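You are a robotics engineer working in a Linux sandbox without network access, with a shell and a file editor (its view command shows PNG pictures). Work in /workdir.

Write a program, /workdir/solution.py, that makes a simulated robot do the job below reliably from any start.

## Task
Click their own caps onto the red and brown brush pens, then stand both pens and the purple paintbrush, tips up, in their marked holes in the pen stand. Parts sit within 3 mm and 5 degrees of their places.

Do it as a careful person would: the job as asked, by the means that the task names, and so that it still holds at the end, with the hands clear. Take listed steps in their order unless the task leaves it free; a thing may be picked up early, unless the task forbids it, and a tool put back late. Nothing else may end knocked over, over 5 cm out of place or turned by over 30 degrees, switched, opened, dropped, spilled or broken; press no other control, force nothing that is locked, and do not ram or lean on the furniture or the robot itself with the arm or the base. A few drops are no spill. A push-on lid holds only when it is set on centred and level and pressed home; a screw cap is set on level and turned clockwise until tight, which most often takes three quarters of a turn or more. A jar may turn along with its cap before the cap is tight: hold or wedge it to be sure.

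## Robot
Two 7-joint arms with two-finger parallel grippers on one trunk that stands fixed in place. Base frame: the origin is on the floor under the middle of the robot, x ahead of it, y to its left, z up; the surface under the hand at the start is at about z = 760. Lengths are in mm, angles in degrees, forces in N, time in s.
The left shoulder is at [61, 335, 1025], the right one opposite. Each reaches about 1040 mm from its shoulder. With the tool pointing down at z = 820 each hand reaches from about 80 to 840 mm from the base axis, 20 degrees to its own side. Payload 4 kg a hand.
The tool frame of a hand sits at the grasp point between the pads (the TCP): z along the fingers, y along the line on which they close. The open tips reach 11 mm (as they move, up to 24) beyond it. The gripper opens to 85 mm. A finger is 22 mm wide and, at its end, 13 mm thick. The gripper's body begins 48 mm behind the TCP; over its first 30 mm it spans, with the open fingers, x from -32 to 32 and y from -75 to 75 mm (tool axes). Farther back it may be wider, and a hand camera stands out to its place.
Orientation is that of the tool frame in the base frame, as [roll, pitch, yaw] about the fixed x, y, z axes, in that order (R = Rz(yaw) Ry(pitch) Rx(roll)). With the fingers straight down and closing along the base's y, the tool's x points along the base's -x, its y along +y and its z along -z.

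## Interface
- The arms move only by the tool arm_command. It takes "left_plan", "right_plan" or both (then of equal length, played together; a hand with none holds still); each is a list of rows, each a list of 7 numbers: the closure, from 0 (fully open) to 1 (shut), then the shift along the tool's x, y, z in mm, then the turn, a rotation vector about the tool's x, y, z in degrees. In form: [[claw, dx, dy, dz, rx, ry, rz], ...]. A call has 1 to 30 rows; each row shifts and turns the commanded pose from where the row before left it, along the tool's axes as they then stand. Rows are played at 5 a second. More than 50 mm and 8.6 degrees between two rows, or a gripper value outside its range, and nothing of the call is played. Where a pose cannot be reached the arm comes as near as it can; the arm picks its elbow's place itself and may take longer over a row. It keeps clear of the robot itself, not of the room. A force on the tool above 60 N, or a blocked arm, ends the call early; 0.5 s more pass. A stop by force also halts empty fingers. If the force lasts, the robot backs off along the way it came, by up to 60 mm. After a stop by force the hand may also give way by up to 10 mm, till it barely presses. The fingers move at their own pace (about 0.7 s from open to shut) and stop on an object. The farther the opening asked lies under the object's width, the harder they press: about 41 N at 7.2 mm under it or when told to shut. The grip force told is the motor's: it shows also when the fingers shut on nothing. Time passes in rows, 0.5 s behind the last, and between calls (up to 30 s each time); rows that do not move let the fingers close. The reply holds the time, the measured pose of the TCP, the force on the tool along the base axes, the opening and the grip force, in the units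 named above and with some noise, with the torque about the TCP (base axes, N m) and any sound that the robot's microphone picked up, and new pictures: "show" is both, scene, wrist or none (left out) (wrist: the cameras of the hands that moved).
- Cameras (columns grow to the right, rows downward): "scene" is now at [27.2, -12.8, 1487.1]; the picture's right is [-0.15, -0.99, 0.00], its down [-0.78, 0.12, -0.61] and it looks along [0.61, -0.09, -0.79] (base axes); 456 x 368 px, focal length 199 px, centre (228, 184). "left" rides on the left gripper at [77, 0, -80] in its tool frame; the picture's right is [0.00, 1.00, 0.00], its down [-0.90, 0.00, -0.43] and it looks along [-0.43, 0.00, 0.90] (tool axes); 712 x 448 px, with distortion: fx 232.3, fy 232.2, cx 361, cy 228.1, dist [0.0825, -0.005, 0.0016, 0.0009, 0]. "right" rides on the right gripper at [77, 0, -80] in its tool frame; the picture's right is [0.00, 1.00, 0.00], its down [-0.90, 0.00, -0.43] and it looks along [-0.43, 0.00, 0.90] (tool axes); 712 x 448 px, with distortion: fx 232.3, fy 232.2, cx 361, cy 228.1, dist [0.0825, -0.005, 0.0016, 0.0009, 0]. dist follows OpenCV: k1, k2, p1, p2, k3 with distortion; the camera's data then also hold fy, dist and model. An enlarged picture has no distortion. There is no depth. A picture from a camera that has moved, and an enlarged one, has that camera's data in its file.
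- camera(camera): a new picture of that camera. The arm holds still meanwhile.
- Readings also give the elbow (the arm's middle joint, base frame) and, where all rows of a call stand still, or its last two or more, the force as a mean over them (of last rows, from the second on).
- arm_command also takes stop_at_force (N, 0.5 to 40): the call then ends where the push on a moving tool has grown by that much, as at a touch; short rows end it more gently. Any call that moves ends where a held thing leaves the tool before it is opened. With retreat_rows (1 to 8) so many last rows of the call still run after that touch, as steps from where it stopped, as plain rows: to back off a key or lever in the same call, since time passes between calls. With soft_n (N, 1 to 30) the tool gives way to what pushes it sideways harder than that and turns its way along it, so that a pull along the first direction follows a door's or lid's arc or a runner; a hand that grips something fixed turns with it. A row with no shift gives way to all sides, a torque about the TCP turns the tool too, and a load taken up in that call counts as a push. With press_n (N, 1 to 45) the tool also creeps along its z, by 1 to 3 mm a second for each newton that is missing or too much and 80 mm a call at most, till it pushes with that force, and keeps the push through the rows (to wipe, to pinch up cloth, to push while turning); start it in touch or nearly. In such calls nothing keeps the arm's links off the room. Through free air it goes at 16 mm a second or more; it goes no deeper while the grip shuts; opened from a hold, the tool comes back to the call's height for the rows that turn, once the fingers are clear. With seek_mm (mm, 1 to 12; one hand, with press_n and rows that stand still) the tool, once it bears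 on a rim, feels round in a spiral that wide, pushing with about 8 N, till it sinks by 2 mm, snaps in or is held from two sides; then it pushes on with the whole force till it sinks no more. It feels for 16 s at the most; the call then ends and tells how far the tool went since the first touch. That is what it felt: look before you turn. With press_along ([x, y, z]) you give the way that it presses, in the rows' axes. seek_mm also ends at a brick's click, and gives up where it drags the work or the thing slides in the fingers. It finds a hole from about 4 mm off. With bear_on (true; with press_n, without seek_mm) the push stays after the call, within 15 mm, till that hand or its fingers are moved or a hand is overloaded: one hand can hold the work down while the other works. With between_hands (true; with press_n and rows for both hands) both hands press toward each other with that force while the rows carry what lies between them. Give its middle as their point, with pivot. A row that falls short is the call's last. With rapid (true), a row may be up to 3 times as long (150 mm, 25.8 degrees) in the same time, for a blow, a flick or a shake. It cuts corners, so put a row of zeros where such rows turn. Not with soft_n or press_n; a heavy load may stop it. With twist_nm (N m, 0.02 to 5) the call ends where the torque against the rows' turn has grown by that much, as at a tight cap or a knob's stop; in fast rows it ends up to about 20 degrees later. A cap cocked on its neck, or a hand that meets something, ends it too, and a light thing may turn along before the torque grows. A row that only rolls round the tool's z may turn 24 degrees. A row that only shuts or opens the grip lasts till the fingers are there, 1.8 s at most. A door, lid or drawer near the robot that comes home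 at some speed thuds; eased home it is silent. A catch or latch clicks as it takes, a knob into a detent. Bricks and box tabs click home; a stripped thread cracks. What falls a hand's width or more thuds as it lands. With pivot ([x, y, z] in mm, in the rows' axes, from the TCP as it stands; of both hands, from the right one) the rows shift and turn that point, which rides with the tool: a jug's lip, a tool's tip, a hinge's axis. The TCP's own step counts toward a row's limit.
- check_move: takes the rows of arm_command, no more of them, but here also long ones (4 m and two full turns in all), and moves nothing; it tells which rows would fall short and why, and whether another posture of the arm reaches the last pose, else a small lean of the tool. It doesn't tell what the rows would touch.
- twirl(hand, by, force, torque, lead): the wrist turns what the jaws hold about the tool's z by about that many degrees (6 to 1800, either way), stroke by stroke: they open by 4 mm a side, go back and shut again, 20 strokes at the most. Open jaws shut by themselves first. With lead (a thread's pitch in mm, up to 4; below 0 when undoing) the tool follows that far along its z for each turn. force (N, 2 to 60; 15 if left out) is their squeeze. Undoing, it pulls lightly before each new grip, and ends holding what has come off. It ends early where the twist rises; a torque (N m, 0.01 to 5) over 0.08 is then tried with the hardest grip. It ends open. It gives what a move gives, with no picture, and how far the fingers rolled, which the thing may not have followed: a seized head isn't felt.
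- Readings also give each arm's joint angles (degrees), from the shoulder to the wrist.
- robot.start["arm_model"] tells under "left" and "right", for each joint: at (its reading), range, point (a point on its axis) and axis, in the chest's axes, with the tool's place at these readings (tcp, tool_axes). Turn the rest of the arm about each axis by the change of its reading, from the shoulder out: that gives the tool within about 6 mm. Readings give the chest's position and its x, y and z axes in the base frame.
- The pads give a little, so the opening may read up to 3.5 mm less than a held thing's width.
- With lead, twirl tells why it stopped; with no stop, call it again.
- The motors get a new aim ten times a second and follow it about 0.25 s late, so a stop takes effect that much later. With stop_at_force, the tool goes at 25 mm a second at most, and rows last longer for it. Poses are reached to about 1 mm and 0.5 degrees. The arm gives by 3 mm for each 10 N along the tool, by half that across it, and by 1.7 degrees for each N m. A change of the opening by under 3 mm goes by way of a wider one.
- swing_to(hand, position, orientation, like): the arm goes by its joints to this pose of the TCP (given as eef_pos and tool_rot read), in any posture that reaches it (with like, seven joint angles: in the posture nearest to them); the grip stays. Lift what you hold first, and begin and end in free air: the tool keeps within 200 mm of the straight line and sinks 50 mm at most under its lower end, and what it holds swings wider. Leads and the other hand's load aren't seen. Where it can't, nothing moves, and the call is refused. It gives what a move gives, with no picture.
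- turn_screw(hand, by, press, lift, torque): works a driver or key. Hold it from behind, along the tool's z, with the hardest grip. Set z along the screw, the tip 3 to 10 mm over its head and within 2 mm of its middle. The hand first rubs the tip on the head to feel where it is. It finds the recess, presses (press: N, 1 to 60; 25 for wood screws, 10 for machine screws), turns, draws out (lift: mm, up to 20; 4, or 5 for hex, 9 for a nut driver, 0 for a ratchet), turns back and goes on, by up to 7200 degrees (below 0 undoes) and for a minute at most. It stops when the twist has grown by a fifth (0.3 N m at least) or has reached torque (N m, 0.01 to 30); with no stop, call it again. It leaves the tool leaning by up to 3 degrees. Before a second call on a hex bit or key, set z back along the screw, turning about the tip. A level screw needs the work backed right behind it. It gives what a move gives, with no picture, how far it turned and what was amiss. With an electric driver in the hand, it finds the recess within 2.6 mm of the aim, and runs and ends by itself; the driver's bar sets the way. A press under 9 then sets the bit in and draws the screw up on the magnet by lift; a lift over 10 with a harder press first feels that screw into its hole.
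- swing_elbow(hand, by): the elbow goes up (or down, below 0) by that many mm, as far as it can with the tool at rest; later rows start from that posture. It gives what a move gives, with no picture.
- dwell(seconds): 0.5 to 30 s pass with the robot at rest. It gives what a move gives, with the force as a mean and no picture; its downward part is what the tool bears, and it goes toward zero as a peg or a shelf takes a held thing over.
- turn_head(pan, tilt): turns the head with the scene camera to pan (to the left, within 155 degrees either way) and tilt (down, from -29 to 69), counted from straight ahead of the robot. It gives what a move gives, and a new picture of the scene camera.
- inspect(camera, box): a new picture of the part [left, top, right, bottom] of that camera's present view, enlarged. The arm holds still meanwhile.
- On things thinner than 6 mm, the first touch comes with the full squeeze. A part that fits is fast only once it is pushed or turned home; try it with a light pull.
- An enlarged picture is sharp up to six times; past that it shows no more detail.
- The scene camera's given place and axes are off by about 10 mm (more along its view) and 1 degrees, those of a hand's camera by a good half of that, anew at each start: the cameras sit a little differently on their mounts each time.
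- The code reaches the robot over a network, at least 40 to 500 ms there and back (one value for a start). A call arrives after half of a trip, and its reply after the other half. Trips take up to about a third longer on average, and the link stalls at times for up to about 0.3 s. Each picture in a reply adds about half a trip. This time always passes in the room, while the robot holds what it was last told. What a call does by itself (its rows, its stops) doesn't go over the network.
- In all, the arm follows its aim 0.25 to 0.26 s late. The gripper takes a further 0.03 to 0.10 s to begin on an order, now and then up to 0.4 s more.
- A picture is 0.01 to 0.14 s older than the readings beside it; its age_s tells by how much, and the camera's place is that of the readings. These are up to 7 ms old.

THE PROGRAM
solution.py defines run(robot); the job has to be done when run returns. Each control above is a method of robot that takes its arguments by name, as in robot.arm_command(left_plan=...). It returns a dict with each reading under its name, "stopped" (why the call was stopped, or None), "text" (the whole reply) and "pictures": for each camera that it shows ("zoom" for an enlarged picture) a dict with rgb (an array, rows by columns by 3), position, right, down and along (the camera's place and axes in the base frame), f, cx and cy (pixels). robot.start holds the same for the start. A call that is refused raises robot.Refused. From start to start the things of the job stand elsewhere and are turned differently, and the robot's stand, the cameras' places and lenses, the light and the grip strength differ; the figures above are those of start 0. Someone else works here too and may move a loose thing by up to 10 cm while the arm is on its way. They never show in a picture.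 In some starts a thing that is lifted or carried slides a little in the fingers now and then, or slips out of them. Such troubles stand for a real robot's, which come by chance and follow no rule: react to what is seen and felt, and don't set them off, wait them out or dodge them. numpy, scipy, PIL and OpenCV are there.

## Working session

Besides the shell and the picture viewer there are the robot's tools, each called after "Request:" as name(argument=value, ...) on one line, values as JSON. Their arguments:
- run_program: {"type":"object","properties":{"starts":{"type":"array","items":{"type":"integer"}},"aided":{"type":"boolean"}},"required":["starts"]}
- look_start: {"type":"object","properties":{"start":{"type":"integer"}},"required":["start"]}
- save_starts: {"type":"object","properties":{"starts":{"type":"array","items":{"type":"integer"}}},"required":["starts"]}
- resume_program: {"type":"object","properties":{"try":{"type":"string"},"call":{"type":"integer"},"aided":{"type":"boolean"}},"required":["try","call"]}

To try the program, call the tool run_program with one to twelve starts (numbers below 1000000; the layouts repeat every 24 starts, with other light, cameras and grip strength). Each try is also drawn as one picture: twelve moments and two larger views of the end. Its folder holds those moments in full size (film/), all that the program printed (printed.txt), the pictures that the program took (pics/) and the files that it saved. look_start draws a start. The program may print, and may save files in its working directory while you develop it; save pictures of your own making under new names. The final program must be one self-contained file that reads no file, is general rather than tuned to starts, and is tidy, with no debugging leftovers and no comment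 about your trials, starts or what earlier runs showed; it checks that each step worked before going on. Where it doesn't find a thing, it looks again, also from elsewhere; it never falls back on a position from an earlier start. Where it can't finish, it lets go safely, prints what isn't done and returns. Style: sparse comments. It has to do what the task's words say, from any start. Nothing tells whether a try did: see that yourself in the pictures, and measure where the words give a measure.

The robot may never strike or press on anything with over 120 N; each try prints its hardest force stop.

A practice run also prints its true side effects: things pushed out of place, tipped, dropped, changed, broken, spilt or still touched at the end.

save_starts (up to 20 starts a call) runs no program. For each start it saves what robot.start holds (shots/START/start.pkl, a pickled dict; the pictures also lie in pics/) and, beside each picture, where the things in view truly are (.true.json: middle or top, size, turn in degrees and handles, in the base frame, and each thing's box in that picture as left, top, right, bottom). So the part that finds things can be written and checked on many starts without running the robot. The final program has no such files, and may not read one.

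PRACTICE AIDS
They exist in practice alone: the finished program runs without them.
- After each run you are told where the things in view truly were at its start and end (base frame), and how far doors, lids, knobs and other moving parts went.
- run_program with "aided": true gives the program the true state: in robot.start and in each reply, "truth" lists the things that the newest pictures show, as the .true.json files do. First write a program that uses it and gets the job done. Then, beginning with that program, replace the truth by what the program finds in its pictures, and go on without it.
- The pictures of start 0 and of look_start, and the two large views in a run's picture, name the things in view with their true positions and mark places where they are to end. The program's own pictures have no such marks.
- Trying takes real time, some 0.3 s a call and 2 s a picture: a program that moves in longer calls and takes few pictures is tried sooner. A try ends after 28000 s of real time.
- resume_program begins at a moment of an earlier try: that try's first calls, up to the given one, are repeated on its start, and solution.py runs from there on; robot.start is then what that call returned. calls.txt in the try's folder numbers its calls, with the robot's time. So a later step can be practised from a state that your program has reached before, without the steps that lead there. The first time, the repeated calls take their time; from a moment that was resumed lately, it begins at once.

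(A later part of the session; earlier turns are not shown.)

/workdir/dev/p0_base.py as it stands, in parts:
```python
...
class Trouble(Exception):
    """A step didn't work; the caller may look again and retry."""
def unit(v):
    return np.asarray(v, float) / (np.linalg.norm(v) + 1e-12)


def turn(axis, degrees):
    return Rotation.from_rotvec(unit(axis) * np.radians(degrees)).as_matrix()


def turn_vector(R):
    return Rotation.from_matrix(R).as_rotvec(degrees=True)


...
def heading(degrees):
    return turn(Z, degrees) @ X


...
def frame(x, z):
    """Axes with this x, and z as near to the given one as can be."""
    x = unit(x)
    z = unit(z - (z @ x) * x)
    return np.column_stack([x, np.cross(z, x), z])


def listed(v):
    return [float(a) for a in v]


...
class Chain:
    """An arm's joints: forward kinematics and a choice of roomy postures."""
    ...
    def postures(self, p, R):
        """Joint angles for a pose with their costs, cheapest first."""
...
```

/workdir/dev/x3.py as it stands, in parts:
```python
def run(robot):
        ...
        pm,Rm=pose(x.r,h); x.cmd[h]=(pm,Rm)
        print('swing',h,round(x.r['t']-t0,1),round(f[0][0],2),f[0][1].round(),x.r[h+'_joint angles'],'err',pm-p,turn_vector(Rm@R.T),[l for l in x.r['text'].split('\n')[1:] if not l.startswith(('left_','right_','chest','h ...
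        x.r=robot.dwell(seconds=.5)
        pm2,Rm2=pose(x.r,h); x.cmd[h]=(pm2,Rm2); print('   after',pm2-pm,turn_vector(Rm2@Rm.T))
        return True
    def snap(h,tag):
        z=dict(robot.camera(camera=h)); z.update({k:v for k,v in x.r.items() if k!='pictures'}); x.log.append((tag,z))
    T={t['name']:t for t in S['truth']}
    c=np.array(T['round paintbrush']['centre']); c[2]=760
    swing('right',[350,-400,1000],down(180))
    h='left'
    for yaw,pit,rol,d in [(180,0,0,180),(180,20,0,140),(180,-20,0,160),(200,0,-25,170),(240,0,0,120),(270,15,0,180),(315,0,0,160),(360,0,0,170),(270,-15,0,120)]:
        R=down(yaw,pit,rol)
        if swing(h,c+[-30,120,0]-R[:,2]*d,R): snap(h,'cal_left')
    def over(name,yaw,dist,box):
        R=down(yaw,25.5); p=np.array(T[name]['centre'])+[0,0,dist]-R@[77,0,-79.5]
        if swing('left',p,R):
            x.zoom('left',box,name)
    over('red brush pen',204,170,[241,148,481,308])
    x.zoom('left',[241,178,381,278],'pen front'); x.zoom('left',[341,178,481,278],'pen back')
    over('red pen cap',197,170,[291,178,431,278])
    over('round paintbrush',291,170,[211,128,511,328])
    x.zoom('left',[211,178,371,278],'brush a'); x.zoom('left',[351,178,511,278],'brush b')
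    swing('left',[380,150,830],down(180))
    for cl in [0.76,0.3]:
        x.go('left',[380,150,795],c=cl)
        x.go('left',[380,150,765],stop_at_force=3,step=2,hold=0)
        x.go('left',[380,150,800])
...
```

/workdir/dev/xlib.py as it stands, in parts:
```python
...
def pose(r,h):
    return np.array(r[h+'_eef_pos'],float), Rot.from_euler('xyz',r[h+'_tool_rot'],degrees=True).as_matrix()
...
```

```bash
cd /workdir; cut -c1-260 runs/006_start3/printed.txt | grep -v -E "^(chest|head|left_|right_|   after)" | head -75; ls runs/006_start3/pics | grep png | tr '\n' ' '
```

```text
swing right 3.7 0.37 [ -85.   28. -100.  114.   29.   74.  155.] [-81.3, 30.5, -96.5, 111.9, 31.5, 74.5, 154.2] err [ 0.4 -0.6 -0.1] [ 0.   0.1 -0.2] []
swing left 2.3 0.02 [ 14.  38. -31.  77.  20.  70. 134.] [13.6, 39.3, -32.4, 76.3, 21.1, 70.5, 132.8] err [-0.2 -0.4 -0.2] [0.1 0.1 0.1] []
swing left 2.6 0.29 [ 18.  60. -23.  42.   9.  97. 148.] [17.2, 61.0, -24.0, 41.4, 10.3, 97.4, 147.2] err [ 0.32  0.1  -0.36] [-0.  0.  0.] []
swing left 3.9 0.02 [ 14.  29. -41. 108.  49.  47.  97.] [15.3, 29.6, -39.5, 106.5, 48.6, 46.9, 97.6] err [ 0.12 -0.1   0.35] [0.19 0.2  0.07] []
swing left 4.7 5.28 [ 43.  67.  11.  21.   4. 113. 123.] [43.3, 67.6, 10.3, 20.7, 4.0, 113.5, 123.3] err [ 0.23 -0.49 -0.17] [0.19 0.07 0.2 ] []
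swing left 3.7 0.02 [ 15.  42. -29.  82.  22.  62.  72.] [15.4, 42.3, -28.1, 81.4, 21.2, 61.6, 72.4] err [0.4 0.2 0.3] [0.05 0.09 0.1 ] []
swing left 1.8 0.02 [ -4.  33. -35.  91.   6.  55.  61.] [-2.6, 33.9, -33.3, 89.6, 5.4, 54.8, 62.0] err [-0.2   0.11  0.23] [0.2  0.1  0.07] []
swing left 4.2 0.02 [ 14.  39. -30.  79.  20.  67.  -2.] [13.6, 40.3, -31.9, 78.3, 21.6, 67.4, -2.7] err [-0.2 -0.3 -0.3] [-0.07  0.07  0.  ] []
swing left 3.2 0.02 [ 14.  38. -31.  78.  20.  69. -47.] [15.6, 38.8, -28.2, 77.5, 18.6, 68.1, -45.6] err [ 0.  -0.1  0.3] [ 0.  -0.1  0.2] []
swing left 5.0 0.02 [ 28.  50. -26.  67.  30.  80.  34.] [28.2, 51.0, -26.3, 65.9, 30.6, 80.1, 33.5] err [0.4  0.06 0.09] [-0.    0.1   0.13] []
swing left 6.1 0.02 [  1.  57. -24.  65.   3.  80. 137.] [0.6, 57.8, -24.7, 64.2, 4.1, 80.3, 136.8] err [ 0.08  0.15 -0.2 ] [-0.04 -0.13 -0.16] []
no posture left [729.73  74.31 831.1 ]
swing left 7.6 0.1 [  4.  47. -42.  97.  32.  26.  12.] [4.9, 48.1, -40.5, 95.5, 30.2, 26.0, 14.7] err [-0.06  0.37  0.2 ] [-0.13  0.05 -0.14] []
swing left 6.7 0.02 [  2.  32. -38. 119.  31.  39. 120.] [1.0, 33.5, -39.4, 117.7, 32.9, 40.1, 118.2] err [ 0.1 -0.2  0. ] [-0.   0.1  0.1] []
left t 71.0 [380.4 148.9 794.4] err [ 0.4 -1.1 -0.6] [ 0.1  0.3 -0. ] F [-0.8, -0.4, -0.4] gap 20.8 0.1 [4.5, 37.6, -34.9, 119.3, 37.6, 34.7, 114.1] None
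t: 73.0
left joints allow a turn about the tool's z of: [90.0, -360.0]
stopped in row 7 (left hand): the force on the tool changed by as much as was asked; the commanded pose now lies on the row's line, as far along as the tool got
left t 73.0 [379.5 150.3 783.9] err [-0.5  0.3 18.9] [-0.   0.3 -0. ] F [0.2, -0.4, 0.1] gap 20.8 0.0 [5.4, 38.6, -33.5, 119.9, 39.1, 32.9, 112.9] stopped in row 7 (left hand): the force on the tool changed by as much as was asked; the commanded pose now lies 
left t 74.2 [381.1 149.4 799.9] err [ 1.1 -0.6 -0.1] [ 0.  -0.2 -0.1] F [-0.7, 0.3, -0.4] gap 20.8 0.0 [3.8, 36.9, -35.7, 119.2, 37.2, 35.4, 114.6] None
left t 75.4 [380.5 149.3 795. ] err [ 0.5 -0.7  0. ] [ 0.  -0.2 -0.1] F [0.4, -0.8, -0.4] gap 59.5 0.1 [4.3, 37.4, -35.0, 119.5, 37.8, 34.6, 113.9] None
t: 78.1
left joints allow a turn about the tool's z of: [90.0, -360.0]
stopped in row 11 (left hand): the force on the tool changed by as much as was asked; the commanded pose now lies on the row's line, as far along as the tool got
left t 78.1 [380.1 150.2 779. ] err [ 0.1  0.2 14. ] [ 0.  -0.2 -0.1] F [-0.3, -0.5, -0.4] gap 59.5 0.0 [5.9, 39.1, -32.7, 120.3, 40.2, 31.9, 111.9] stopped in row 11 (left hand): the force on the tool changed by as much as was asked; the commanded pose now li
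left t 79.4 [380.6 150.2 799.1] err [ 0.6  0.2 -0.9] [-0.  -0.1 -0. ] F [-1.0, -0.4, -0.4] gap 59.5 0.0 [3.7, 37.0, -35.8, 119.3, 37.5, 35.2, 114.3] None
left t 80.6 [380.4 150.2 799. ] err [ 0.1 -0.1 -1.3] [0. 0. 0.] F [0.2, -0.4, 0.5] gap 59.5 0.1 [3.7, 37.0, -35.8, 119.4, 37.5, 35.2, 114.3] None
left t 82.0 [380.4 150.2 799. ] err [-0.2 -0.4 -1.6] [0. 0. 0.] F [-0.7, -0.6, -0.8] gap 59.5 0.0 [3.7, 37.0, -35.8, 119.4, 37.5, 35.2, 114.3] None
left t 83.4 [380.5 150.2 800.1] err [-0.4 -0.7 -0.8] [-0.  -0.1 -0. ] F [-0.1, 0.2, -0.1] gap 59.5 0.0 [3.6, 36.9, -35.9, 119.3, 37.3, 35.4, 114.4] None
left t 84.8 [380.5 150.2 800.1] err [-0.1 -0.4 -0.5] [0. 0. 0.] F [-0.1, -0.6, -0.1] gap 59.5 0.1 [3.6, 36.9, -35.9, 119.3, 37.3, 35.4, 114.4] None
left t 86.2 [380.5 149.2 800. ] err [ 0.2 -1.1 -0.3] [0. 0. 0.] F [-0.3, -0.2, -0.5] gap 59.5 0.1 [3.7, 36.9, -35.9, 119.2, 37.3, 35.4, 114.4] None
left t 87.6 [380.5 149.2 799. ] err [ 0.5 -0.8 -1. ] [0. 0. 0.] F [-0.1, 0.0, 0.4] gap 59.5 0.1 [3.8, 37.0, -35.8, 119.3, 37.5, 35.3, 114.2] None
left t 89.0 [381.7 150.3 800.1] err [ 0.7 -0.7 -0.9] [-0.  -0.1 -0. ] F [0.3, 0.0, -0.2] gap 59.5 0.1 [3.4, 36.9, -35.9, 119.2, 37.3, 35.5, 114.6] None
left t 90.4 [381.7 149.6 799.1] err [ 1.7 -0.4 -0.9] [0. 0. 0.] F [-0.4, 0.6, 0.3] gap 59.5 0.2 [3.7, 37.1, -35.8, 119.1, 37.5, 35.4, 114.4] None
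left t 91.8 [380.8 148.5 798.1] err [ 1.8 -0.5 -0.9] [0. 0. 0.] F [-0.4, -0.1, -0.4] gap 59.5 0.0 [4.0, 37.2, -35.6, 119.2, 37.6, 35.2, 114.0] None
left t 93.2 [381.6 149.5 799.1] err [ 1.6 -0.5 -0.9] [-0.  -0.1 -0. ] F [-0.4, -0.4, -0.5] gap 59.5 0.0 [3.7, 37.1, -35.8, 119.1, 37.5, 35.4, 114.4] None
left t 95.0 [380.4 151.9 901.4] err [0.4 1.9 1.4] [0. 0. 0.] F [0.0, -0.6, 0.8] gap 11.2 0.0 [-6.3, 26.5, -47.9, 112.5, 24.8, 51.8, 125.5] None
swing left 5.3 0.11 [-40.  32. -39. 123. -40.  43.  37.] [-39.2, 32.6, -37.6, 122.3, -39.5, 42.9, 37.5] err [-0.1 -0.1  0.3] [-0.1  0.1  0.1] []
swing right 15.7 0.2 [ -30.   31.  -39.  124.  -47.   37. -144.] [-28.7, 31.8, -36.6, 123.6, -48.0, 37.3, -142.1] err [-0.3  0.1 -0.3] [ 0.2 -0.2  0.1] []
right t 120.0 [ 399.7 -120.   909.7] err [0. 0. 0.] [0. 0. 0.] F [0.4, -1.0, 0.5] gap 15.2 0.0 [-28.7, 31.8, -36.6, 123.6, -48.0, 37.3, -142.1] None
left t 121.9 [340.9  42.  876.6] err [ 0.9  -1.44  3.16] [-0.1  0.   0. ] F [-0.4, 0.0, -1.1] gap 11.2 0.0 [-26.5, 43.7, -57.5, 133.8, -63.7, 7.8, 45.6] None
right t 123.7 [461.1  14.9 869.7] err [ 1.1  -1.66 -3.74] [-0.1  0.2 -0.2] F [-0.4, -0.3, 0.1] gap 15.2 0.1 [-5.6, 43.5, -34.3, 110.2, -51.5, 25.3, -151.8] None
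[]
left t 125.3 [356.4  41.8 875.9] err [ 1.4  -1.64  2.46] [-0.1  0.   0. ] F [-0.2, -0.2, 0.1] gap 11.2 0.0 [-24.4, 42.2, -53.0, 131.2, -61.4, 12.0, 43.7] None
right t 126.5 [445.4  15.9 870.8] err [ 0.4  -0.66 -2.64] [-0.1  0.2 -0.2] F [-0.4, 0.5, -0.3] gap 15.2 0.1 [-6.5, 42.9, -36.3, 112.9, -53.5, 23.1, -150.0] None
[]
left t 127.7 [366.1  42.3 874.7] err [ 1.1  -1.14  1.26] [-0.1  0.   0. ] F [-0.4, -0.5, 0.0] gap 11.2 0.1 [-23.2, 41.9, -50.6, 129.6, -59.9, 14.0, 42.6] None
right t 128.9 [434.7  16.  871.4] err [-0.3  -0.56 -2.04] [-0.1  0.2 -0.2] F [0.2, 0.1, -0.1] gap 15.2 0.1 [-7.6, 42.8, -38.4, 114.8, -54.1, 21.1, -149.4] None
[]
left t 130.5 [373.   42.2 874.6] err [ 1.   -1.24  1.16] [-0.1  0.   0. ] F [-0.2, 0.1, -0.4] gap 11.2 0.1 [-22.4, 41.5, -49.0, 128.4, -58.8, 15.6, 41.6] None
right t 131.7 [428.1  16.1 871.3] err [ 0.1  -0.46 -2.14] [-0.1  0.2 -0.1] F [-0.5, -0.3, 0.0] gap 15.2 0.1 [-8.1, 42.7, -39.5, 115.9, -55.0, 20.1, -148.5] None
[]
left t 133.7 [400.6 180.7 910. ] err [0.6 0.7 0. ] [-0.1  0.   0. ] F [1.2, 0.1, -0.4] gap 11.2 0.0 [-38.0, 32.3, -35.9, 122.1, -40.4, 43.7, 38.6] None
right t 135.6 [ 396.9 -118.8  909.8] err [-3.1  1.2 -0.2] [-0.1  0.2 -0.1] F [-0.2, -0.4, 0.4] gap 15.2 0.0 [-29.0, 31.6, -37.3, 124.0, -47.7, 36.8, -143.2] None
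swing left 10.0 0.11 [ -40.   32.  -39.  123.  -40.   43. -143.] [-41.0, 33.5, -40.3, 122.4, -37.8, 41.5, -144.2] err [-0.1  0.  -0.1] [-0.1 -0.1  0.2] []
swing right 9.8 0.2 [-30.  31. -39. 124. -47.  37.  36.] [-30.2, 32.4, -39.0, 123.5, -46.0, 36.2, 35.2] err [ 0.  -0.1  0.2] [-0.1  0.1 -0.3] []
right t 158.8 [ 400.  -120.2  910.2] err [0. 0. 0.] [0. 0. 0.] F [-0.4, -0.5, 0.6] gap 15.2 0.0 [-30.2, 32.4, -39.0, 123.5, -46.0, 36.2, 35.2] None
left t 160.7 [461.6  43.3 873.7] err [ 1.6  -0.14  0.26] [-0.1  0.1  0. ] F [-0.3, 0.0, -0.7] gap 11.2 0.1 [-17.0, 43.7, -39.2, 112.5, -42.7, 27.4, -153.5] None
right t 162.6 [336.5  16.6 877.3] err [-3.5   0.04  3.86] [-0.1  0.1  0.2] F [-0.4, 0.8, 0.1] gap 15.2 0.0 [-18.3, 49.1, -64.3, 130.7, -68.1, -3.7, 43.0] None
[]
left t 164.2 [447.3  44.3 874.2] err [2.3  0.86 0.76] [-0.1  0.  -0. ] F [-0.3, -1.0, 0.8] gap 11.2 0.1 [-18.1, 43.1, -40.7, 115.2, -44.1, 25.7, -152.0] None
right t 165.4 [352.9  17.  876.8] err [-2.1   0.44  3.36] [-0.1  0.1  0.2] F [0.4, 0.1, -0.8] gap 15.2 0.0 [-15.8, 45.6, -57.4, 128.2, -68.2, 3.3, 43.4] None
[]
left t 166.7 [437.2  44.8 873.5] err [2.2  1.36 0.06] [-0.1  0.  -0. ] F [-0.3, 0.4, 1.0] gap 11.2 0.0 [-18.9, 43.0, -41.9, 117.1, -45.1, 24.2, -150.9] None
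right t 167.9 [362.5  16.4 875.2] err [-2.5  -0.16  1.76] [-0.1  0.1  0.2] F [-0.8, 1.5, -0.5] gap 15.2 0.2 [-14.3, 44.4, -53.7, 126.7, -67.0, 6.7, 42.5] None
[]
left t 169.5 [429.1  44.2 873.3] err [ 1.1   0.76 -0.14] [-0.1  0.1  0. ] F [-0.6, -0.6, 0.3] gap 11.2 0.1 [-19.5, 42.8, -42.9, 118.6, -46.0, 23.0, -150.0] None
right t 170.7 [370.2  15.3 874.9] err [-1.8  -1.26  1.46] [-0.1  0.1  0.2] F [0.0, 0.5, -0.3] gap 15.2 0.1 [-13.3, 43.4, -50.9, 125.5, -65.7, 9.4, 41.4] None
[]
left t 172.7 [401.  177.9 911.9] err [ 1.  -2.1  1.9] [-0.1  0.  -0. ] F [-0.3, 0.7, 0.2] gap 11.2 0.0 [-40.7, 33.4, -40.4, 122.0, -37.6, 41.9, -144.9] None
right t 174.5 [ 399.  -122.8  912.8] err [-1.  -2.8  2.8] [-0.1  0.1  0.1] F [0.5, -0.6, 0.6] gap 15.2 0.1 [-29.0, 31.2, -36.5, 123.3, -47.0, 38.3, 36.6] None
000_left.png 000_right.png 000_scene.png 006_left.png 009_left.png 013_left.png 017_left.png 021_left.png 024_left.png 028_left.png 032_left.png 036_left.png 040_zoom.png 041_zoom.png 042_zoom.png 046_zoom.png 047_zoom.png 048_zoom.png 061_zoom.png 063_zoom.png 065_zoom.png 068_zoom.png 070_zoom.png 072_zoom.png 074_zoom.png 077_zoom.png 079_zoom.png 081_zoom.png 093_left.png 094_right.png 099_left.png 100_right.png 104_zoom.png 116_left.png 117_right.png 123_left.png 124_right.png 127_zoom.png 
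```

```bash
cd /workdir; cat > dev/mont.py <<'E'
import sys,cv2,numpy as np
out,cols,scale=sys.argv[1],int(sys.argv[2]),float(sys.argv[3])
ims=[]
for f in sys.argv[4:]:
    im=cv2.imread(f); W,H=int(712*scale),int(449*scale)
    k=min(W/im.shape[1],H/im.shape[0]); im=cv2.resize(im,None,fx=k,fy=k,interpolation=cv2.INTER_AREA)
    c=np.zeros((H,W,3),np.uint8); c[:im.shape[0],:im.shape[1]]=im[:H,:W]
    cv2.putText(c,f.split('/')[-1][:-4],(3,14),0,.45,(255,0,0),1); ims.append(c)
while len(ims)%cols: ims.append(ims[0]*0)
cv2.imwrite(out,np.vstack([np.hstack(ims[i:i+cols]) for i in range(0,len(ims),cols)]))
E
P=runs/006_start3/pics; python3 dev/mont.py m.png 2 1 $P/04[1278]_zoom.png; python3 dev/mont.py m2.png 2 0.9 $P/093_left.png $P/094_right.png $P/099_left.png $P/100_right.png $P/104_zoom.png $P/127_zoom.png
```

```text
(no output)
```

View /workdir/m.png

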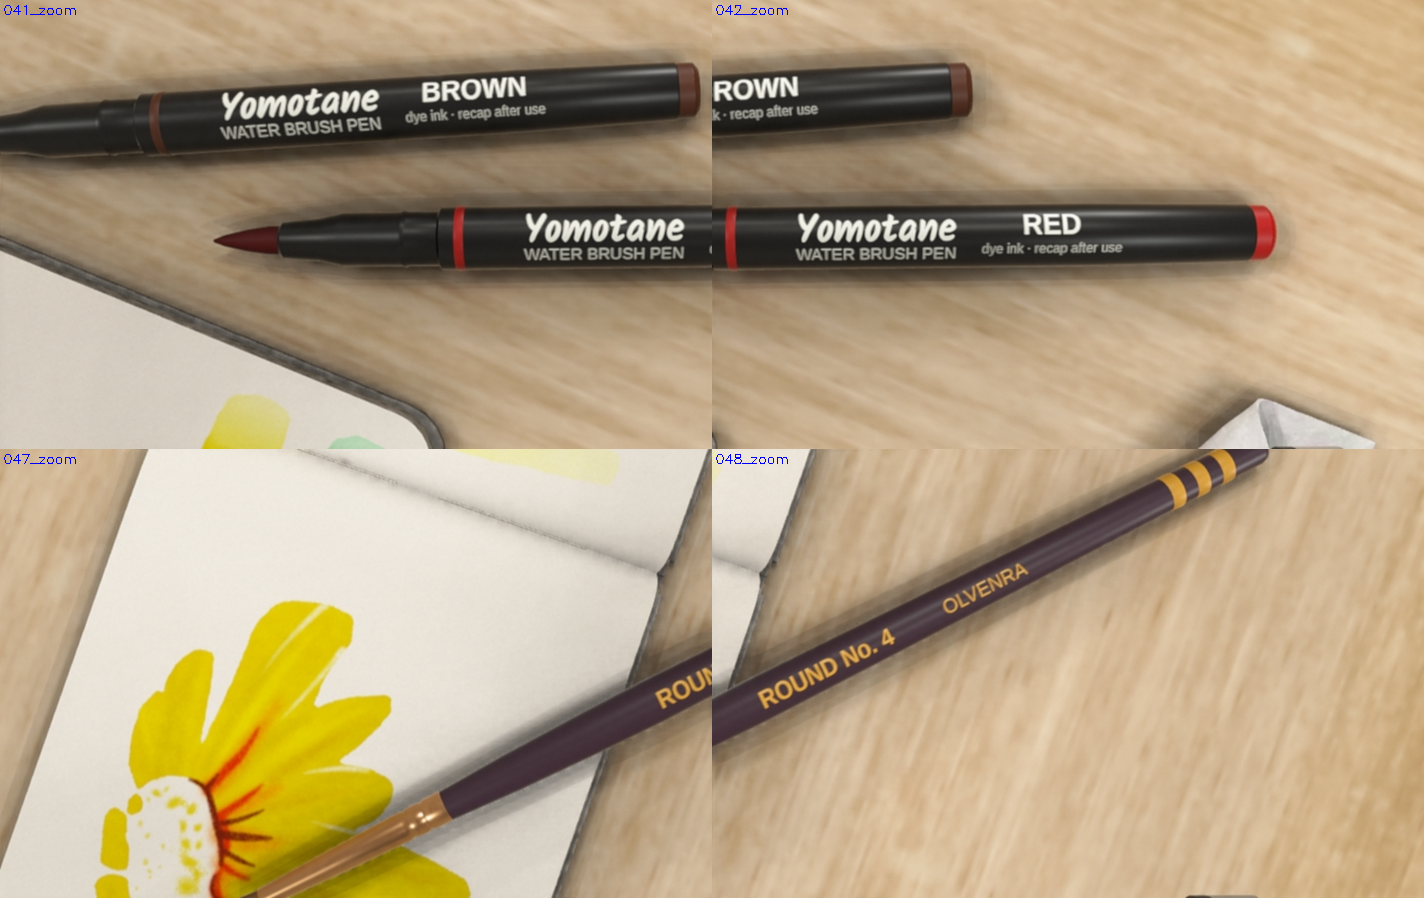

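View /workdir/m2.png

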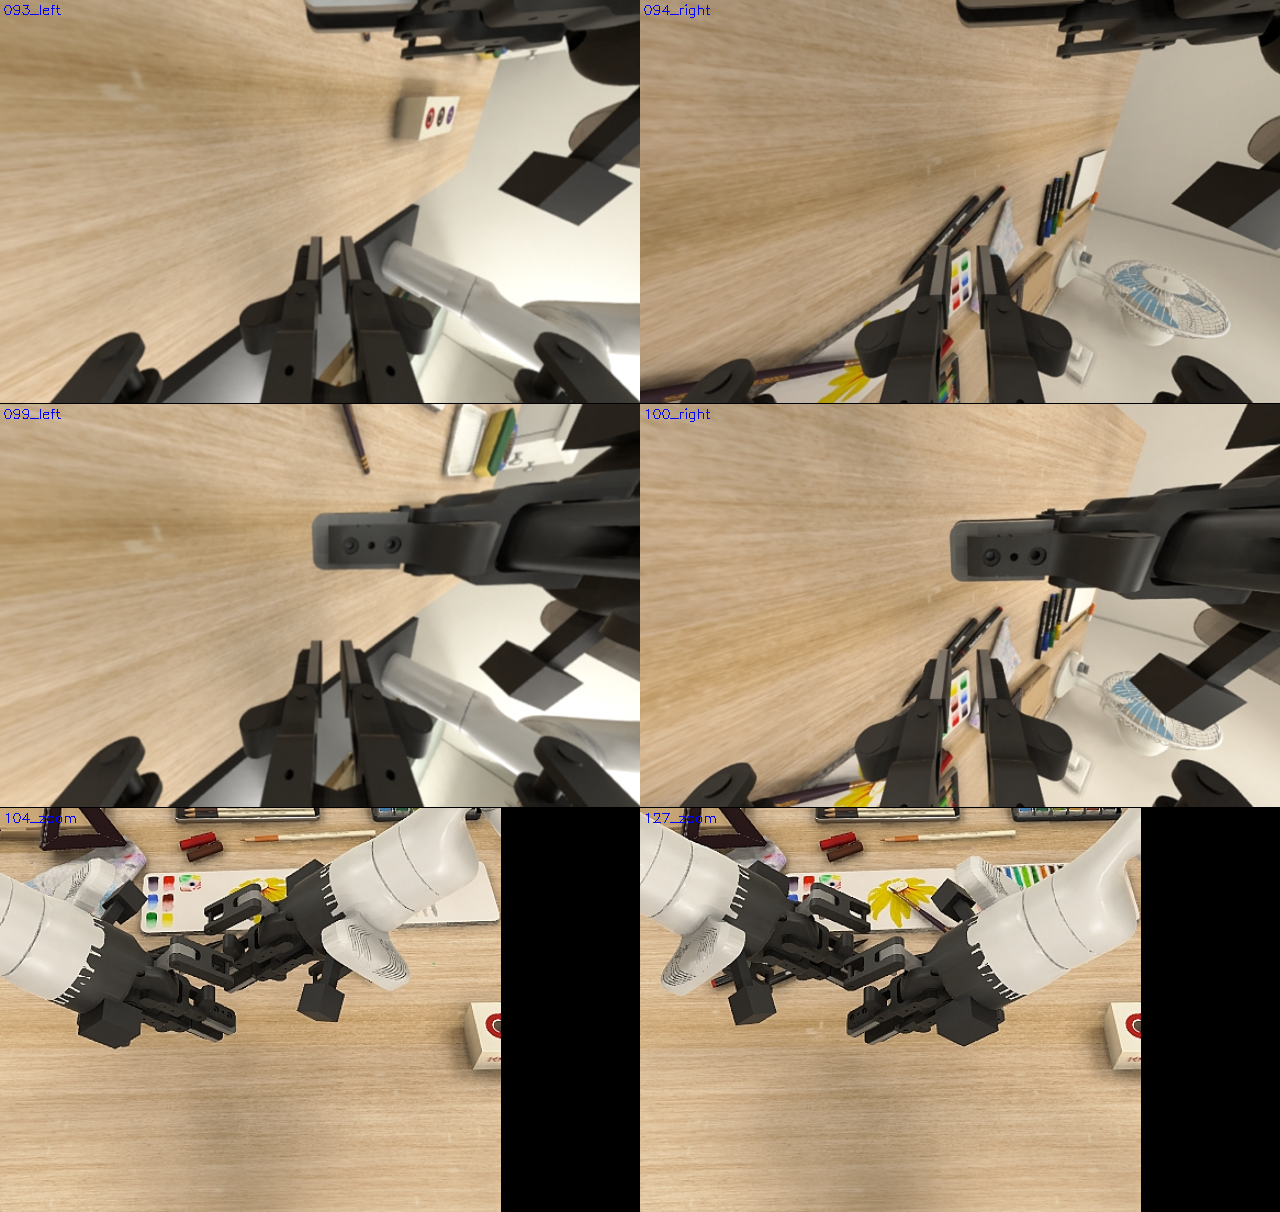

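```bash
cd /workdir; cat > dev/p1_view.py <<'E'


# ---------------------------------------------------------------- pictures

class Mount:
    """What is learnt about a hand camera: its mounting error and the colour it gives the desk."""

    def __init__(self):
        self.shift, self.twist = np.zeros(3), np.eye(3)
        self.wood = np.array([200.0, 170.0, 130.0])


class View:
    """A picture with its corrected camera pose."""

    def __init__(self, picture, mount):
        self.rgb, self.mount = picture["rgb"], mount
        self.told_p = np.array(picture["position"], float)
        self.told_R = frame(np.array(picture["right"]), np.array(picture["along"]))
        self.K = np.array([[picture["f"], 0, picture["cx"]],
                           [0, picture.get("fy", picture["f"]), picture["cy"]], [0, 0, 1]])
        self.dist = np.array(picture.get("dist", np.zeros(5)), float)

    @property
    def p(self):
        return self.told_p + self.told_R @ self.mount.shift

    @property
    def R(self):
        return self.told_R @ self.mount.twist

    def project(self, points):
        local = (np.asarray(points) - self.p) @ self.R
        depth = np.maximum(local[..., 2], 1e-3)
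        x, y = (np.clip(local[..., i] / depth, -2.5, 2.5) for i in (0, 1))
        k1, k2, p1, p2, k3 = self.dist
        r = x * x + y * y
        gain = 1 + r * (k1 + r * (k2 + r * k3))
        u = x * gain + 2 * p1 * x * y + p2 * (r + 2 * x * x)
        v = y * gain + 2 * p2 * x * y + p1 * (r + 2 * y * y)
        return np.stack([u, v], -1) * np.diag(self.K)[:2] + self.K[:2, 2] - PIXEL_ORIGIN

    def bearings(self, pixels):
        """Camera-frame rays (z = 1) through these pixels."""
        pixels = np.asarray(pixels, float).reshape(-1, 1, 2) + PIXEL_ORIGIN
        xy = cv2.undistortPointsIter(pixels, self.K, self.dist, None, None, (3, 30, 1e-8))[:, 0]
        return np.column_stack([xy, np.ones(len(xy))])

    def on_level(self, pixels, z):
        rays = self.bearings(pixels) @ self.R.T
        return self.p + rays * ((z - self.p[2]) / np.minimum(rays[:, 2:], -1e-3))

    def sample(self, points):
        """Colours at a grid of places, and which of those are in the picture."""
        uv = self.project(points).astype(np.float32)
        inside = ((uv >= 1) & (uv <= np.array(self.rgb.shape[1::-1]) - 2)).all(-1)
        colours = cv2.remap(self.rgb.astype(np.float32), uv[..., 0], uv[..., 1], cv2.INTER_LINEAR,
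                            borderMode=cv2.BORDER_REPLICATE)
        return colours, inside


def meet(origins_a, rays_a, origins_b, rays_b):
    """Where rays a pass nearest to rays b."""
    normal = np.cross(rays_a, rays_b)
    reach = (np.cross(origins_b - origins_a, rays_b) * normal).sum(-1) / ((normal ** 2).sum(-1) + 1e-12)
    return origins_a + rays_a * reach[..., None]


def calibrate(views, mount, level):
    """Fits the camera's mounting error to features seen in several views; gives the desk's height."""
    sift = cv2.SIFT_create(2000, contrastThreshold=0.015, enable_precise_upscale=True)
    features = []
    for view in views:
        grey = cv2.cvtColor(view.rgb, cv2.COLOR_RGB2GRAY)
        keys, codes = sift.detectAndCompute(cv2.normalize(grey, None, 0, 255, cv2.NORM_MINMAX), None)
        features.append((np.array([k.pt for k in keys]), codes))
    pairs = []
    for i, j in itertools.combinations(range(len(views)), 2):
        matches = np.array([(a.queryIdx, a.trainIdx)
                            for a, b in cv2.BFMatcher().knnMatch(features[i][1], features[j][1], k=2)
                            if a.distance < 0.75 * b.distance])
        if len(matches) < 10 or np.linalg.norm(views[i].p - views[j].p) < 30:
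            continue
        a, b = features[i][0][matches[:, 0]], features[j][0][matches[:, 1]]
        good = np.linalg.norm(views[i].on_level(a, level) - views[j].on_level(b, level), axis=1) < 30
        good &= np.linalg.norm(a - b, axis=1) > 3
        if good.sum() >= 10:
            pairs.append(np.column_stack([np.tile([i, j], (good.sum(), 1)),
                                          views[i].bearings(a[good]), views[j].bearings(b[good])]))
    if len(pairs) < 6:
        raise Trouble("too few features to calibrate a hand camera")
    pairs = np.vstack(pairs)
    first, second = pairs[:, :2].astype(int).T
    told_p, told_R = np.array([v.told_p for v in views]), np.array([v.told_R for v in views])

    def rays(x):
        p, R = told_p + told_R @ x[:3], told_R @ Rotation.from_rotvec(x[3:], degrees=True).as_matrix()
        return (p[first], np.einsum("nij,nj->ni", R[first], pairs[:, 2:5]),
                p[second], np.einsum("nij,nj->ni", R[second], pairs[:, 5:8]))

    def misses(x):
        pa, a, pb, b = rays(x)
        spread = np.hypot(*(np.linalg.norm(np.cross(r, pb - pa), axis=1) for r in (a, b)))
        return views[0].K[0, 0] * (np.cross(a, b) * (pb - pa)).sum(1) / spread

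    x = least_squares(misses, np.zeros(6), loss="soft_l1").x
    x = least_squares(misses, x, loss="cauchy", f_scale=0.4).x
    mount.shift, mount.twist = x[:3], Rotation.from_rotvec(x[3:], degrees=True).as_matrix()
    heights = meet(*rays(x))[abs(misses(x)) < 0.5, 2]
    levels = np.arange(level - 25, level + 25, 0.25)
    density = np.exp(-0.5 * ((heights - levels[:, None]) / 0.8) ** 2).sum(1)
    peaks = (density == ndimage.maximum_filter1d(density, 13)) & (density > 0.3 * density.max())
    return levels[peaks][0], np.median(abs(misses(x))), len(pairs)
E
cat > dev/a4.py <<'E'
import pickle
exec(open('dev/p0_base.py').read()+open('dev/p1_view.py').read())
np.set_printoptions(precision=2,suppress=True,linewidth=200)
L=pickle.load(open('runs/006_start3/log.pkl','rb'))
R0=frame(np.array([0,1.,0]),np.array([-.4305,0,.9026])); t0=np.array([77,0,-79.5])
for PIXEL_ORIGIN in [0,0.5]:
  for src in ['eef','cam']:
    m=Mount(); V=[]
    for t,r in L:
        if t=='cal_left':
            v=View(r['pictures']['left'],m); V.append(v)
            if src=='eef':
                p=np.array(r['left_eef_pos']);R=Rotation.from_euler('xyz',r['left_tool_rot'],degrees=True).as_matrix()
                v.told_p=p+R@t0; v.told_R=R@R0
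    print(PIXEL_ORIGIN,src,calibrate(V,m,760),R0@m.shift,turn_vector(m.twist))
for t,r in L:
    if t=='step': print(r['pictures']['zoom']['position'],r['reading']['left_eef_pos'])
    if t in('pen front','brush a'): print(r['box'],{k:v for k,v in r['pictures']['zoom'].items() if k!='rgb'},r['pictures']['zoom']['rgb'].shape)
pickle.dump((m.shift,m.twist),open('dev/m3.pkl','wb'))
E
python3 dev/a4.py
```

```text
0 eef (np.float64(759.75), np.float64(0.18086959532566327), 6139) [ 4.32 -3.1  -4.11] [ 0.02 -0.22  0.51]
0 cam (np.float64(759.75), np.float64(0.1600903971623906), 6138) [ 3.81 -3.19 -3.97] [ 0.13 -0.2   0.47]
0.5 eef (np.float64(759.75), np.float64(0.171099632401703), 6136) [ 4.8  -3.42 -4.42] [ 0.05 -0.25  0.49]
0.5 cam (np.float64(759.75), np.float64(0.161027440541537), 6136) [ 4.29 -3.52 -4.32] [ 0.16 -0.23  0.45]
[241, 178, 381, 278] {'position': array([511.7, 138.1, 934.8]), 'right': array([-0.4 ,  0.91, -0.  ]), 'down': array([0.91, 0.4 , 0.  ]), 'along': array([ 0.,  0., -1.]), 'f': 1047.6, 'cx': 576.2, 'cy': 225.1, 'age_s': 0.131} (449, 712, 3)
[211, 178, 371, 278] {'position': array([545.2, -65.3, 940.1]), 'right': array([-0.93, -0.36,  0.  ]), 'down': array([-0.36,  0.93, -0.  ]), 'along': array([-0., -0., -1.]), 'f': 1046.0, 'cx': 661.2, 'cy': 225.1, 'age_s': 0.135} (449, 712, 3)
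[304.1 151.1 878.6] [380.4, 150.2, 799.0]
[304.1 151.1 878.6] [380.4, 150.2, 799.0]
[304.3 151.2 879.8] [380.5, 150.2, 800.1]
[304.2 151.2 879.8] [380.5, 150.2, 800.1]
[304.3 150.2 879.9] [380.5, 149.2, 800.0]
[304.2 150.2 878.8] [380.5, 149.2, 799.0]
[305.4 151.4 879.7] [381.7, 150.3, 800.1]
[305.2 150.5 878.8] [381.7, 149.6, 799.1]
[304.  149.3 877.7] [380.8, 148.5, 798.1]
[305.2 150.1 879. ] [381.6, 149.5, 799.1]
```

```bash
cd /workdir; cat > dev/a5.py <<'E'
import pickle,json
exec(open('dev/p0_base.py').read()+open('dev/p1_view.py').read())
np.set_printoptions(precision=2,suppress=True,linewidth=200)
def load(f,m=None):
    d=json.load(open(f+'.json')); d['rgb']=cv2.imread(f+'.png')[...,::-1].copy(); return View(d,m or Mount())
PIXEL_ORIGIN=0.5
for a,b in [('001_left','002_zoom'),('003_left','004_zoom'),('007_right','008_zoom'),('009_right','010_zoom')]:
    A=load('runs/004_start0/pics/'+a);B=load('runs/004_start0/pics/'+b)
    u,v=np.meshgrid(np.arange(712),np.arange(449))
    rays=B.bearings(np.c_[u.ravel(),v.ravel()]).reshape(449,712,3)
    im,_=A.sample(A.p+100*rays@A.R.T)
    k=B.K[0,0]/A.K[0,0]
    g1=cv2.cvtColor(im,cv2.COLOR_RGB2GRAY); g2=cv2.GaussianBlur(cv2.cvtColor(B.rgb.astype(np.float32),cv2.COLOR_RGB2GRAY),(0,0),k*.6)
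    _,W=cv2.findTransformECC(g1,g2,np.eye(2,3,dtype=np.float32),cv2.MOTION_AFFINE)
    print(k,(W@[356,224,1]-[356,224])/k,W[0,0],W[1,1],im.mean((0,1)),B.rgb.mean((0,1)))
L=pickle.load(open('runs/006_start3/log.pkl','rb'))
m=Mount(); m.shift,m.twist=pickle.load(open('dev/m3.pkl','rb'))
def strip(v,c,d,s0,s1,w=12,res=.125):
    d=unit(d); n=unit(np.cross(d,c-v.p))
    s,t=np.meshgrid(np.arange(s0,s1,res),np.arange(-w,w,res))
    im,ok=v.sample(c+s[...,None]*d+t[...,None]*n); im=(im*ok[...,None]).astype(np.uint8)[...,::-1].copy()
    for q in range(int(s0),int(s1)):
        if q%5==0:
            x=int((q-s0)/res); cv2.line(im,(x,0),(x,12 if q%10 else 20),(255,0,0),1)
            if q%10==0: cv2.putText(im,str(q),(x+2,30),0,.4,(255,0,0),1)
    return im
out=[]
for t,r in L:
    if t in('red brush pen','pen front','pen back'): out.append(strip(View(r['pictures']['zoom'],m),np.array([511,137,765.5]),heading(-66),-100,100))
    if t in('round paintbrush','brush a','brush b'): out.append(strip(View(r['pictures']['zoom'],m),np.array([545,-67,770.]),heading(46)+[0,0,.08],-100,100))
cv2.imwrite('m.png',np.vstack(out))
E
python3 dev/a5.py
```

```text
2.1708996986655187 [ 0.38 -0.77] 0.99682695 0.99855614 [169.88 145.1  116.53] [174.4  148.9  119.51]
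3.473525613430908 [1.47 0.68] 0.9994456 1.0004041 [148.51 117.81  88.54] [160.7  127.47  96.04]
1.9888075764098148 [ 0.21 -0.15] 0.9972616 0.99604017 [175.65 151.53 121.43] [184.97 159.47 127.62]
1.9888075764098148 [0.34 0.61] 1.0011339 0.9973035 [170.32 144.78 115.52] [175.48 148.98 118.64]
```

View /workdir/m.png

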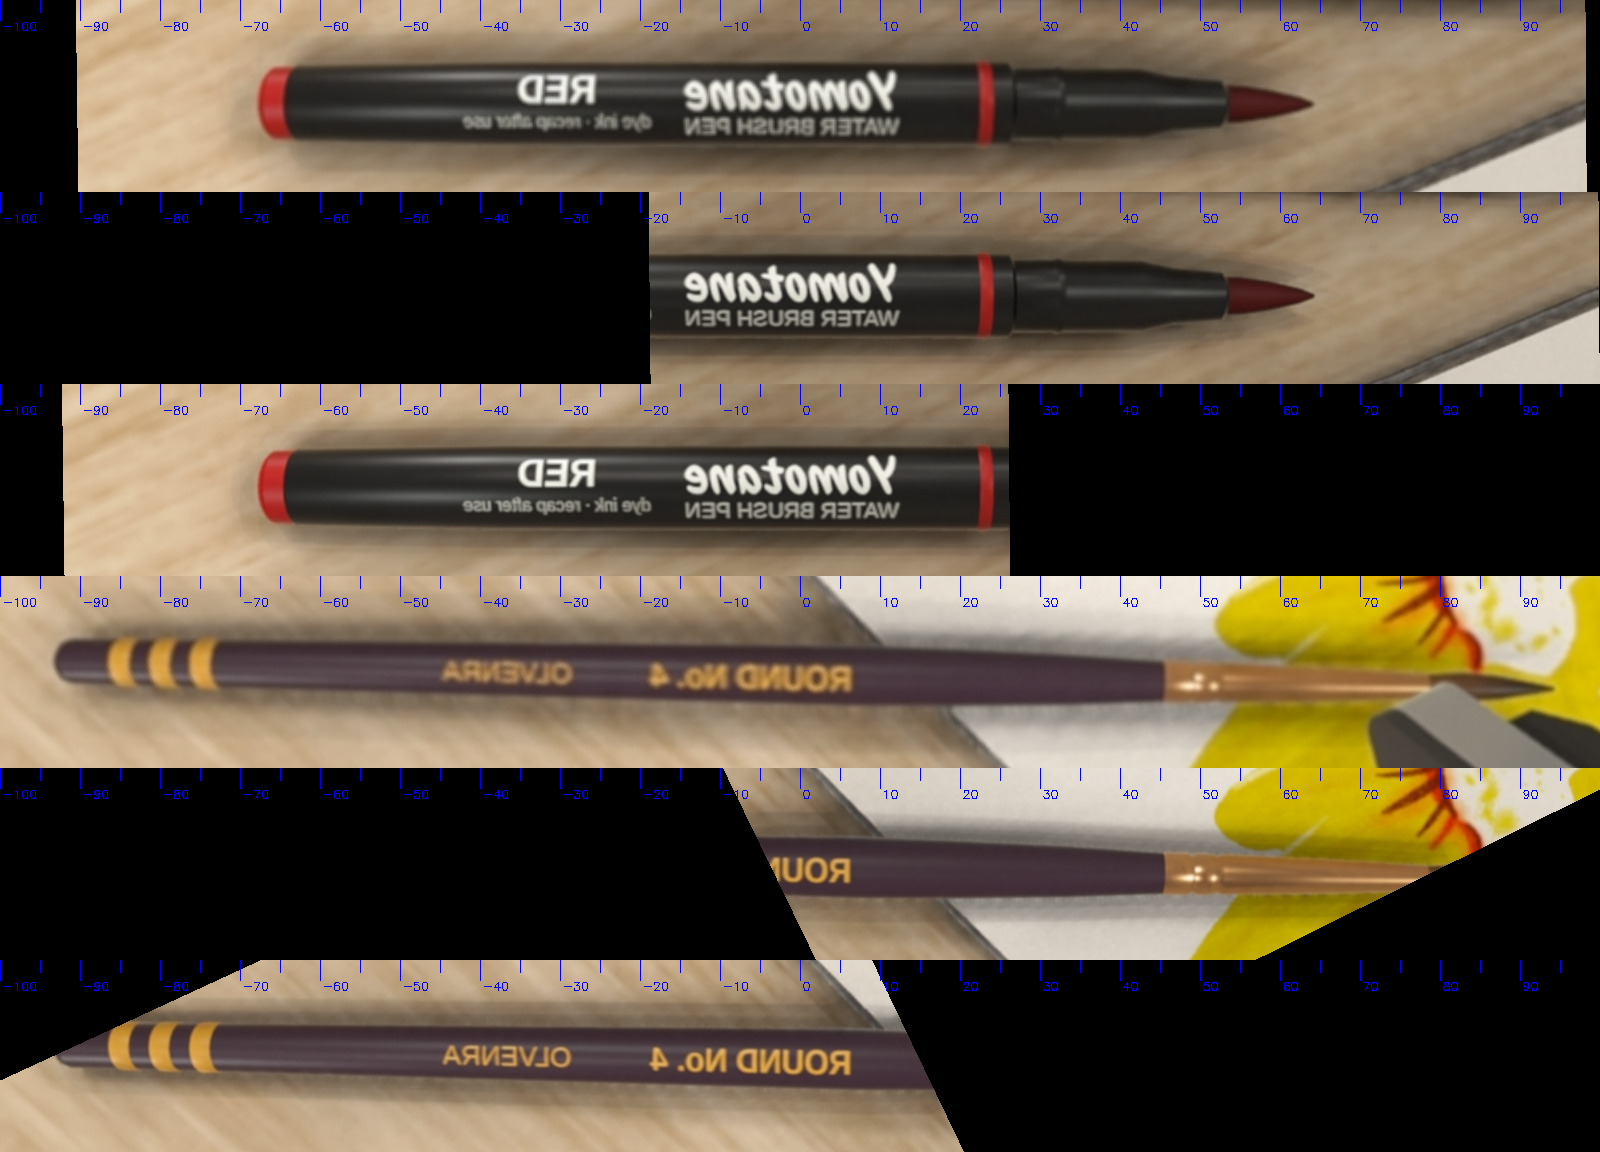

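```bash
cd /workdir; cat > dev/p2_hand.py <<'E'


# ---------------------------------------------------------------- hands

class Hand:
    """One arm with its gripper and camera."""

    def __init__(self, rig, name):
        start = rig.reading
        self.rig, self.name, self.closure = rig, name, 0.0
        self.chain = Chain(start["arm_model"][name], np.array(start["chest position"]),
                           np.array(start["chest axes"]))
        self.mount = Mount()

    def read(self, key):
        return np.array(self.rig.reading[f"{self.name}_{key}"], float)

    @property
    def p(self):
        return self.read("eef_pos")

    @property
    def R(self):
        return Rotation.from_euler("xyz", self.read("tool_rot"), degrees=True).as_matrix()

    @property
    def gap(self):
        return float(self.read("finger_gap"))

    def rows(self, p, R, speed, far_way=False, spin=40):
        """Rows for a straight move; the turn about the upright may go the long way round."""
        p0, R0 = self.p, self.R
        x, y, z, w = Rotation.from_matrix(R @ R0.T).as_quat(canonical=True)
        yaw = 2 * np.degrees(np.arctan2(z, w))
        rest = Rotation.from_matrix(R0.T @ turn(Z, -yaw) @ R).as_rotvec()
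        if far_way:
            yaw -= np.copysign(360, yaw)
        sweep = max(np.linalg.norm(turn_vector(R0.T @ R)), np.hypot(yaw, np.degrees(np.linalg.norm(rest))))
        count = int(np.ceil(max(5 * np.linalg.norm(p - p0) / speed, 5 * sweep * 1.05 / spin, 1)))
        rows, before = [], R0
        for k in np.arange(1, count + 1) / count:
            now = turn(Z, k * yaw) @ R0 @ Rotation.from_rotvec(k * rest).as_matrix()
            rows.append(listed([self.closure, *before.T @ (p - p0) / count, *turn_vector(before.T @ now)]))
            before = now
        return rows

    def play(self, rows, rest=0, **options):
        """Plays rows; gives the reason if they were cut short."""
        rows = rows + [[self.closure, 0, 0, 0, 0, 0, 0]] * rest
        for i in range(0, len(rows), 30):
            reply = self.rig.call("arm_command", **{self.name + "_plan": rows[i:i + 30]}, **options)
            if reply["stopped"]:
                return reply["stopped"]
            if "out of reach" in reply["text"]:
                return "out of reach"
        return None

    def move(self, p, R=None, speed=150, rest=2, **options):
        return self.play(self.rows(p, self.R if R is None else R, speed), rest, **options)

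    def settle(self, p, R, within=0.6):
        for _ in range(4):
            if np.linalg.norm(self.p - p) < within and np.linalg.norm(turn_vector(self.R.T @ R)) < within:
                break
            self.move(p, R)

    def swing(self, p, R):
        joints = self.read("joint angles")
        choices = sorted(self.chain.postures(p, R), key=lambda c: c[0] + abs(c[1] - joints).max() / 200)
        for _, like in choices[:3]:
            try:
                self.rig.call("swing_to", hand=self.name, position=listed(p), like=listed(like),
                              orientation=listed(Rotation.from_matrix(R).as_euler("xyz", degrees=True)))
            except self.rig.robot.Refused as refusal:
                print("refused", refusal)
                continue
            return np.linalg.norm(self.p - p) < 5
        return False

    def open_to(self, gap):
        self.closure = float(np.clip(1 - gap / 85, 0, 1))
        self.play([], rest=2)

    def picture(self):
        return View(self.rig.call("camera", camera=self.name)["pictures"][self.name], self.mount)


class Rig:
    def __init__(self, robot):
        self.robot, self.reading = robot, dict(robot.start)

    def call(self, control, **arguments):
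        reply = getattr(self.robot, control)(**arguments)
        self.reading.update(reply)
        return reply
E
cat > dev/x4.py <<'E'
import pickle
PIXEL_ORIGIN=0.5
np.set_printoptions(precision=2,suppress=True,linewidth=200)
def down(yaw): return frame(heading(yaw),-Z)
def run(robot):
    rig=Rig(robot); L=Hand(rig,'left'); Rr=Hand(rig,'right'); log=[]
    oc=rig.call
    def call(c,**a):
        r=oc(c,**a)
        if c in('arm_command','swing_to','dwell'):
            for h in (L,Rr):
                if h.name+'_plan' in a or a.get('hand')==h.name:
                    print(c[:5],h.name[0],r['t'],h.p,'F',h.read('wrist_force'),'gap',h.gap,h.read('finger_force'),h.read('joint angles').round().astype(int),[l[:150] for l in r['text'].split('\n')[1:] if not l.startswith(('left_','right_','chest','head','left joints','right joints'))])
        return r
    rig.call=call
    def truth(cam='scene'):
        r=rig.call('camera',camera=cam); log.append(('pic',dict(rig.reading)))
        T={t['name']:t for t in r['truth']}
        for n in T:
            if n.startswith(('red','brown','round','pen st')): print('   T',n,T[n]['centre'],T[n]['yaw'],T[n]['tilt'])
        return T
    def zoom(cam,box,tag):
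        rig.call('inspect',camera=cam,box=box); log.append((tag,dict(rig.reading)))
    def pick(h,c,R,gap):
        c=np.array([c[0],c[1],784.])
        assert h.swing(c+[0,0,60],R); h.open_to(gap); h.move(c+[0,0,16],R); h.settle(c+[0,0,16],R)
        zoom(h.name,[241,150,481,380],'pre')
        h.move(c-[0,0,5],R,speed=10,rest=0,stop_at_force=3)
        h.move(h.p+[0,0,.5]); h.open_to(0); h.move(h.p+[0,0,50],speed=80)
        zoom(h.name,[241,100,481,330],'held')
    def lay(h,c,R,gap):
        c=np.array([c[0],c[1],784.])
        h.move(c+[0,0,40],R); h.move(c+[0,0,8],R); h.move(c-[0,0,5],R,speed=10,rest=0,stop_at_force=3)
        h.open_to(gap); h.move(h.p+[0,0,60],speed=80)
    Rr.swing(np.array([350,-350,980.]),down(100))
    T={t['name']:t for t in robot.start['truth']}
    t=T['brown pen cap']
    pick(L,t['centre'],down(180+t['yaw'])@turn(Y,-12),55)
    lay(L,[380,-60],down(370)@turn(Y,-12),56)
    T2=truth('left'); zoom('left',[291,200,431,330],'cap')
    t=T['red brush pen']; d=heading(t['yaw']+90)
    pick(L,t['centre']-d*54,down(t['yaw']+90),19)
    lay(L,[330,150],down(360),20); truth('left')
    t=T['brown brush pen']; d=heading(t['yaw']+90)
    pick(L,t['centre']-d*4.5,down(t['yaw']+90),19)
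    t=T2['brown pen cap']; d=heading(t['yaw']+90)
    pick(Rr,t['centre']-d*10,down(t['yaw']+90),26)
    m=np.array([400,30,840.]); a=heading(15)
    RL=turn(a,-45)@down(15); RR=turn(a,45)@down(195)
    L.move(m-a*90-RL[:,2]*18.5+[0,0,15],RL); Rr.move(m+a*35-RR[:,2]*17+[0,0,15],RR)
    L.settle(m-a*75-RL[:,2]*18.5,RL); Rr.settle(m+a*33-RR[:,2]*17,RR)
    truth('left'); truth('right')
    zoom('left',[261,20,461,300],'mate'); zoom('right',[261,20,461,300],'mate')
    pickle.dump(log,open('log.pkl','wb'))
E
cat dev/p0_base.py dev/p1_view.py dev/p2_hand.py dev/x4.py > solution.py
```

```text
(no output)
```

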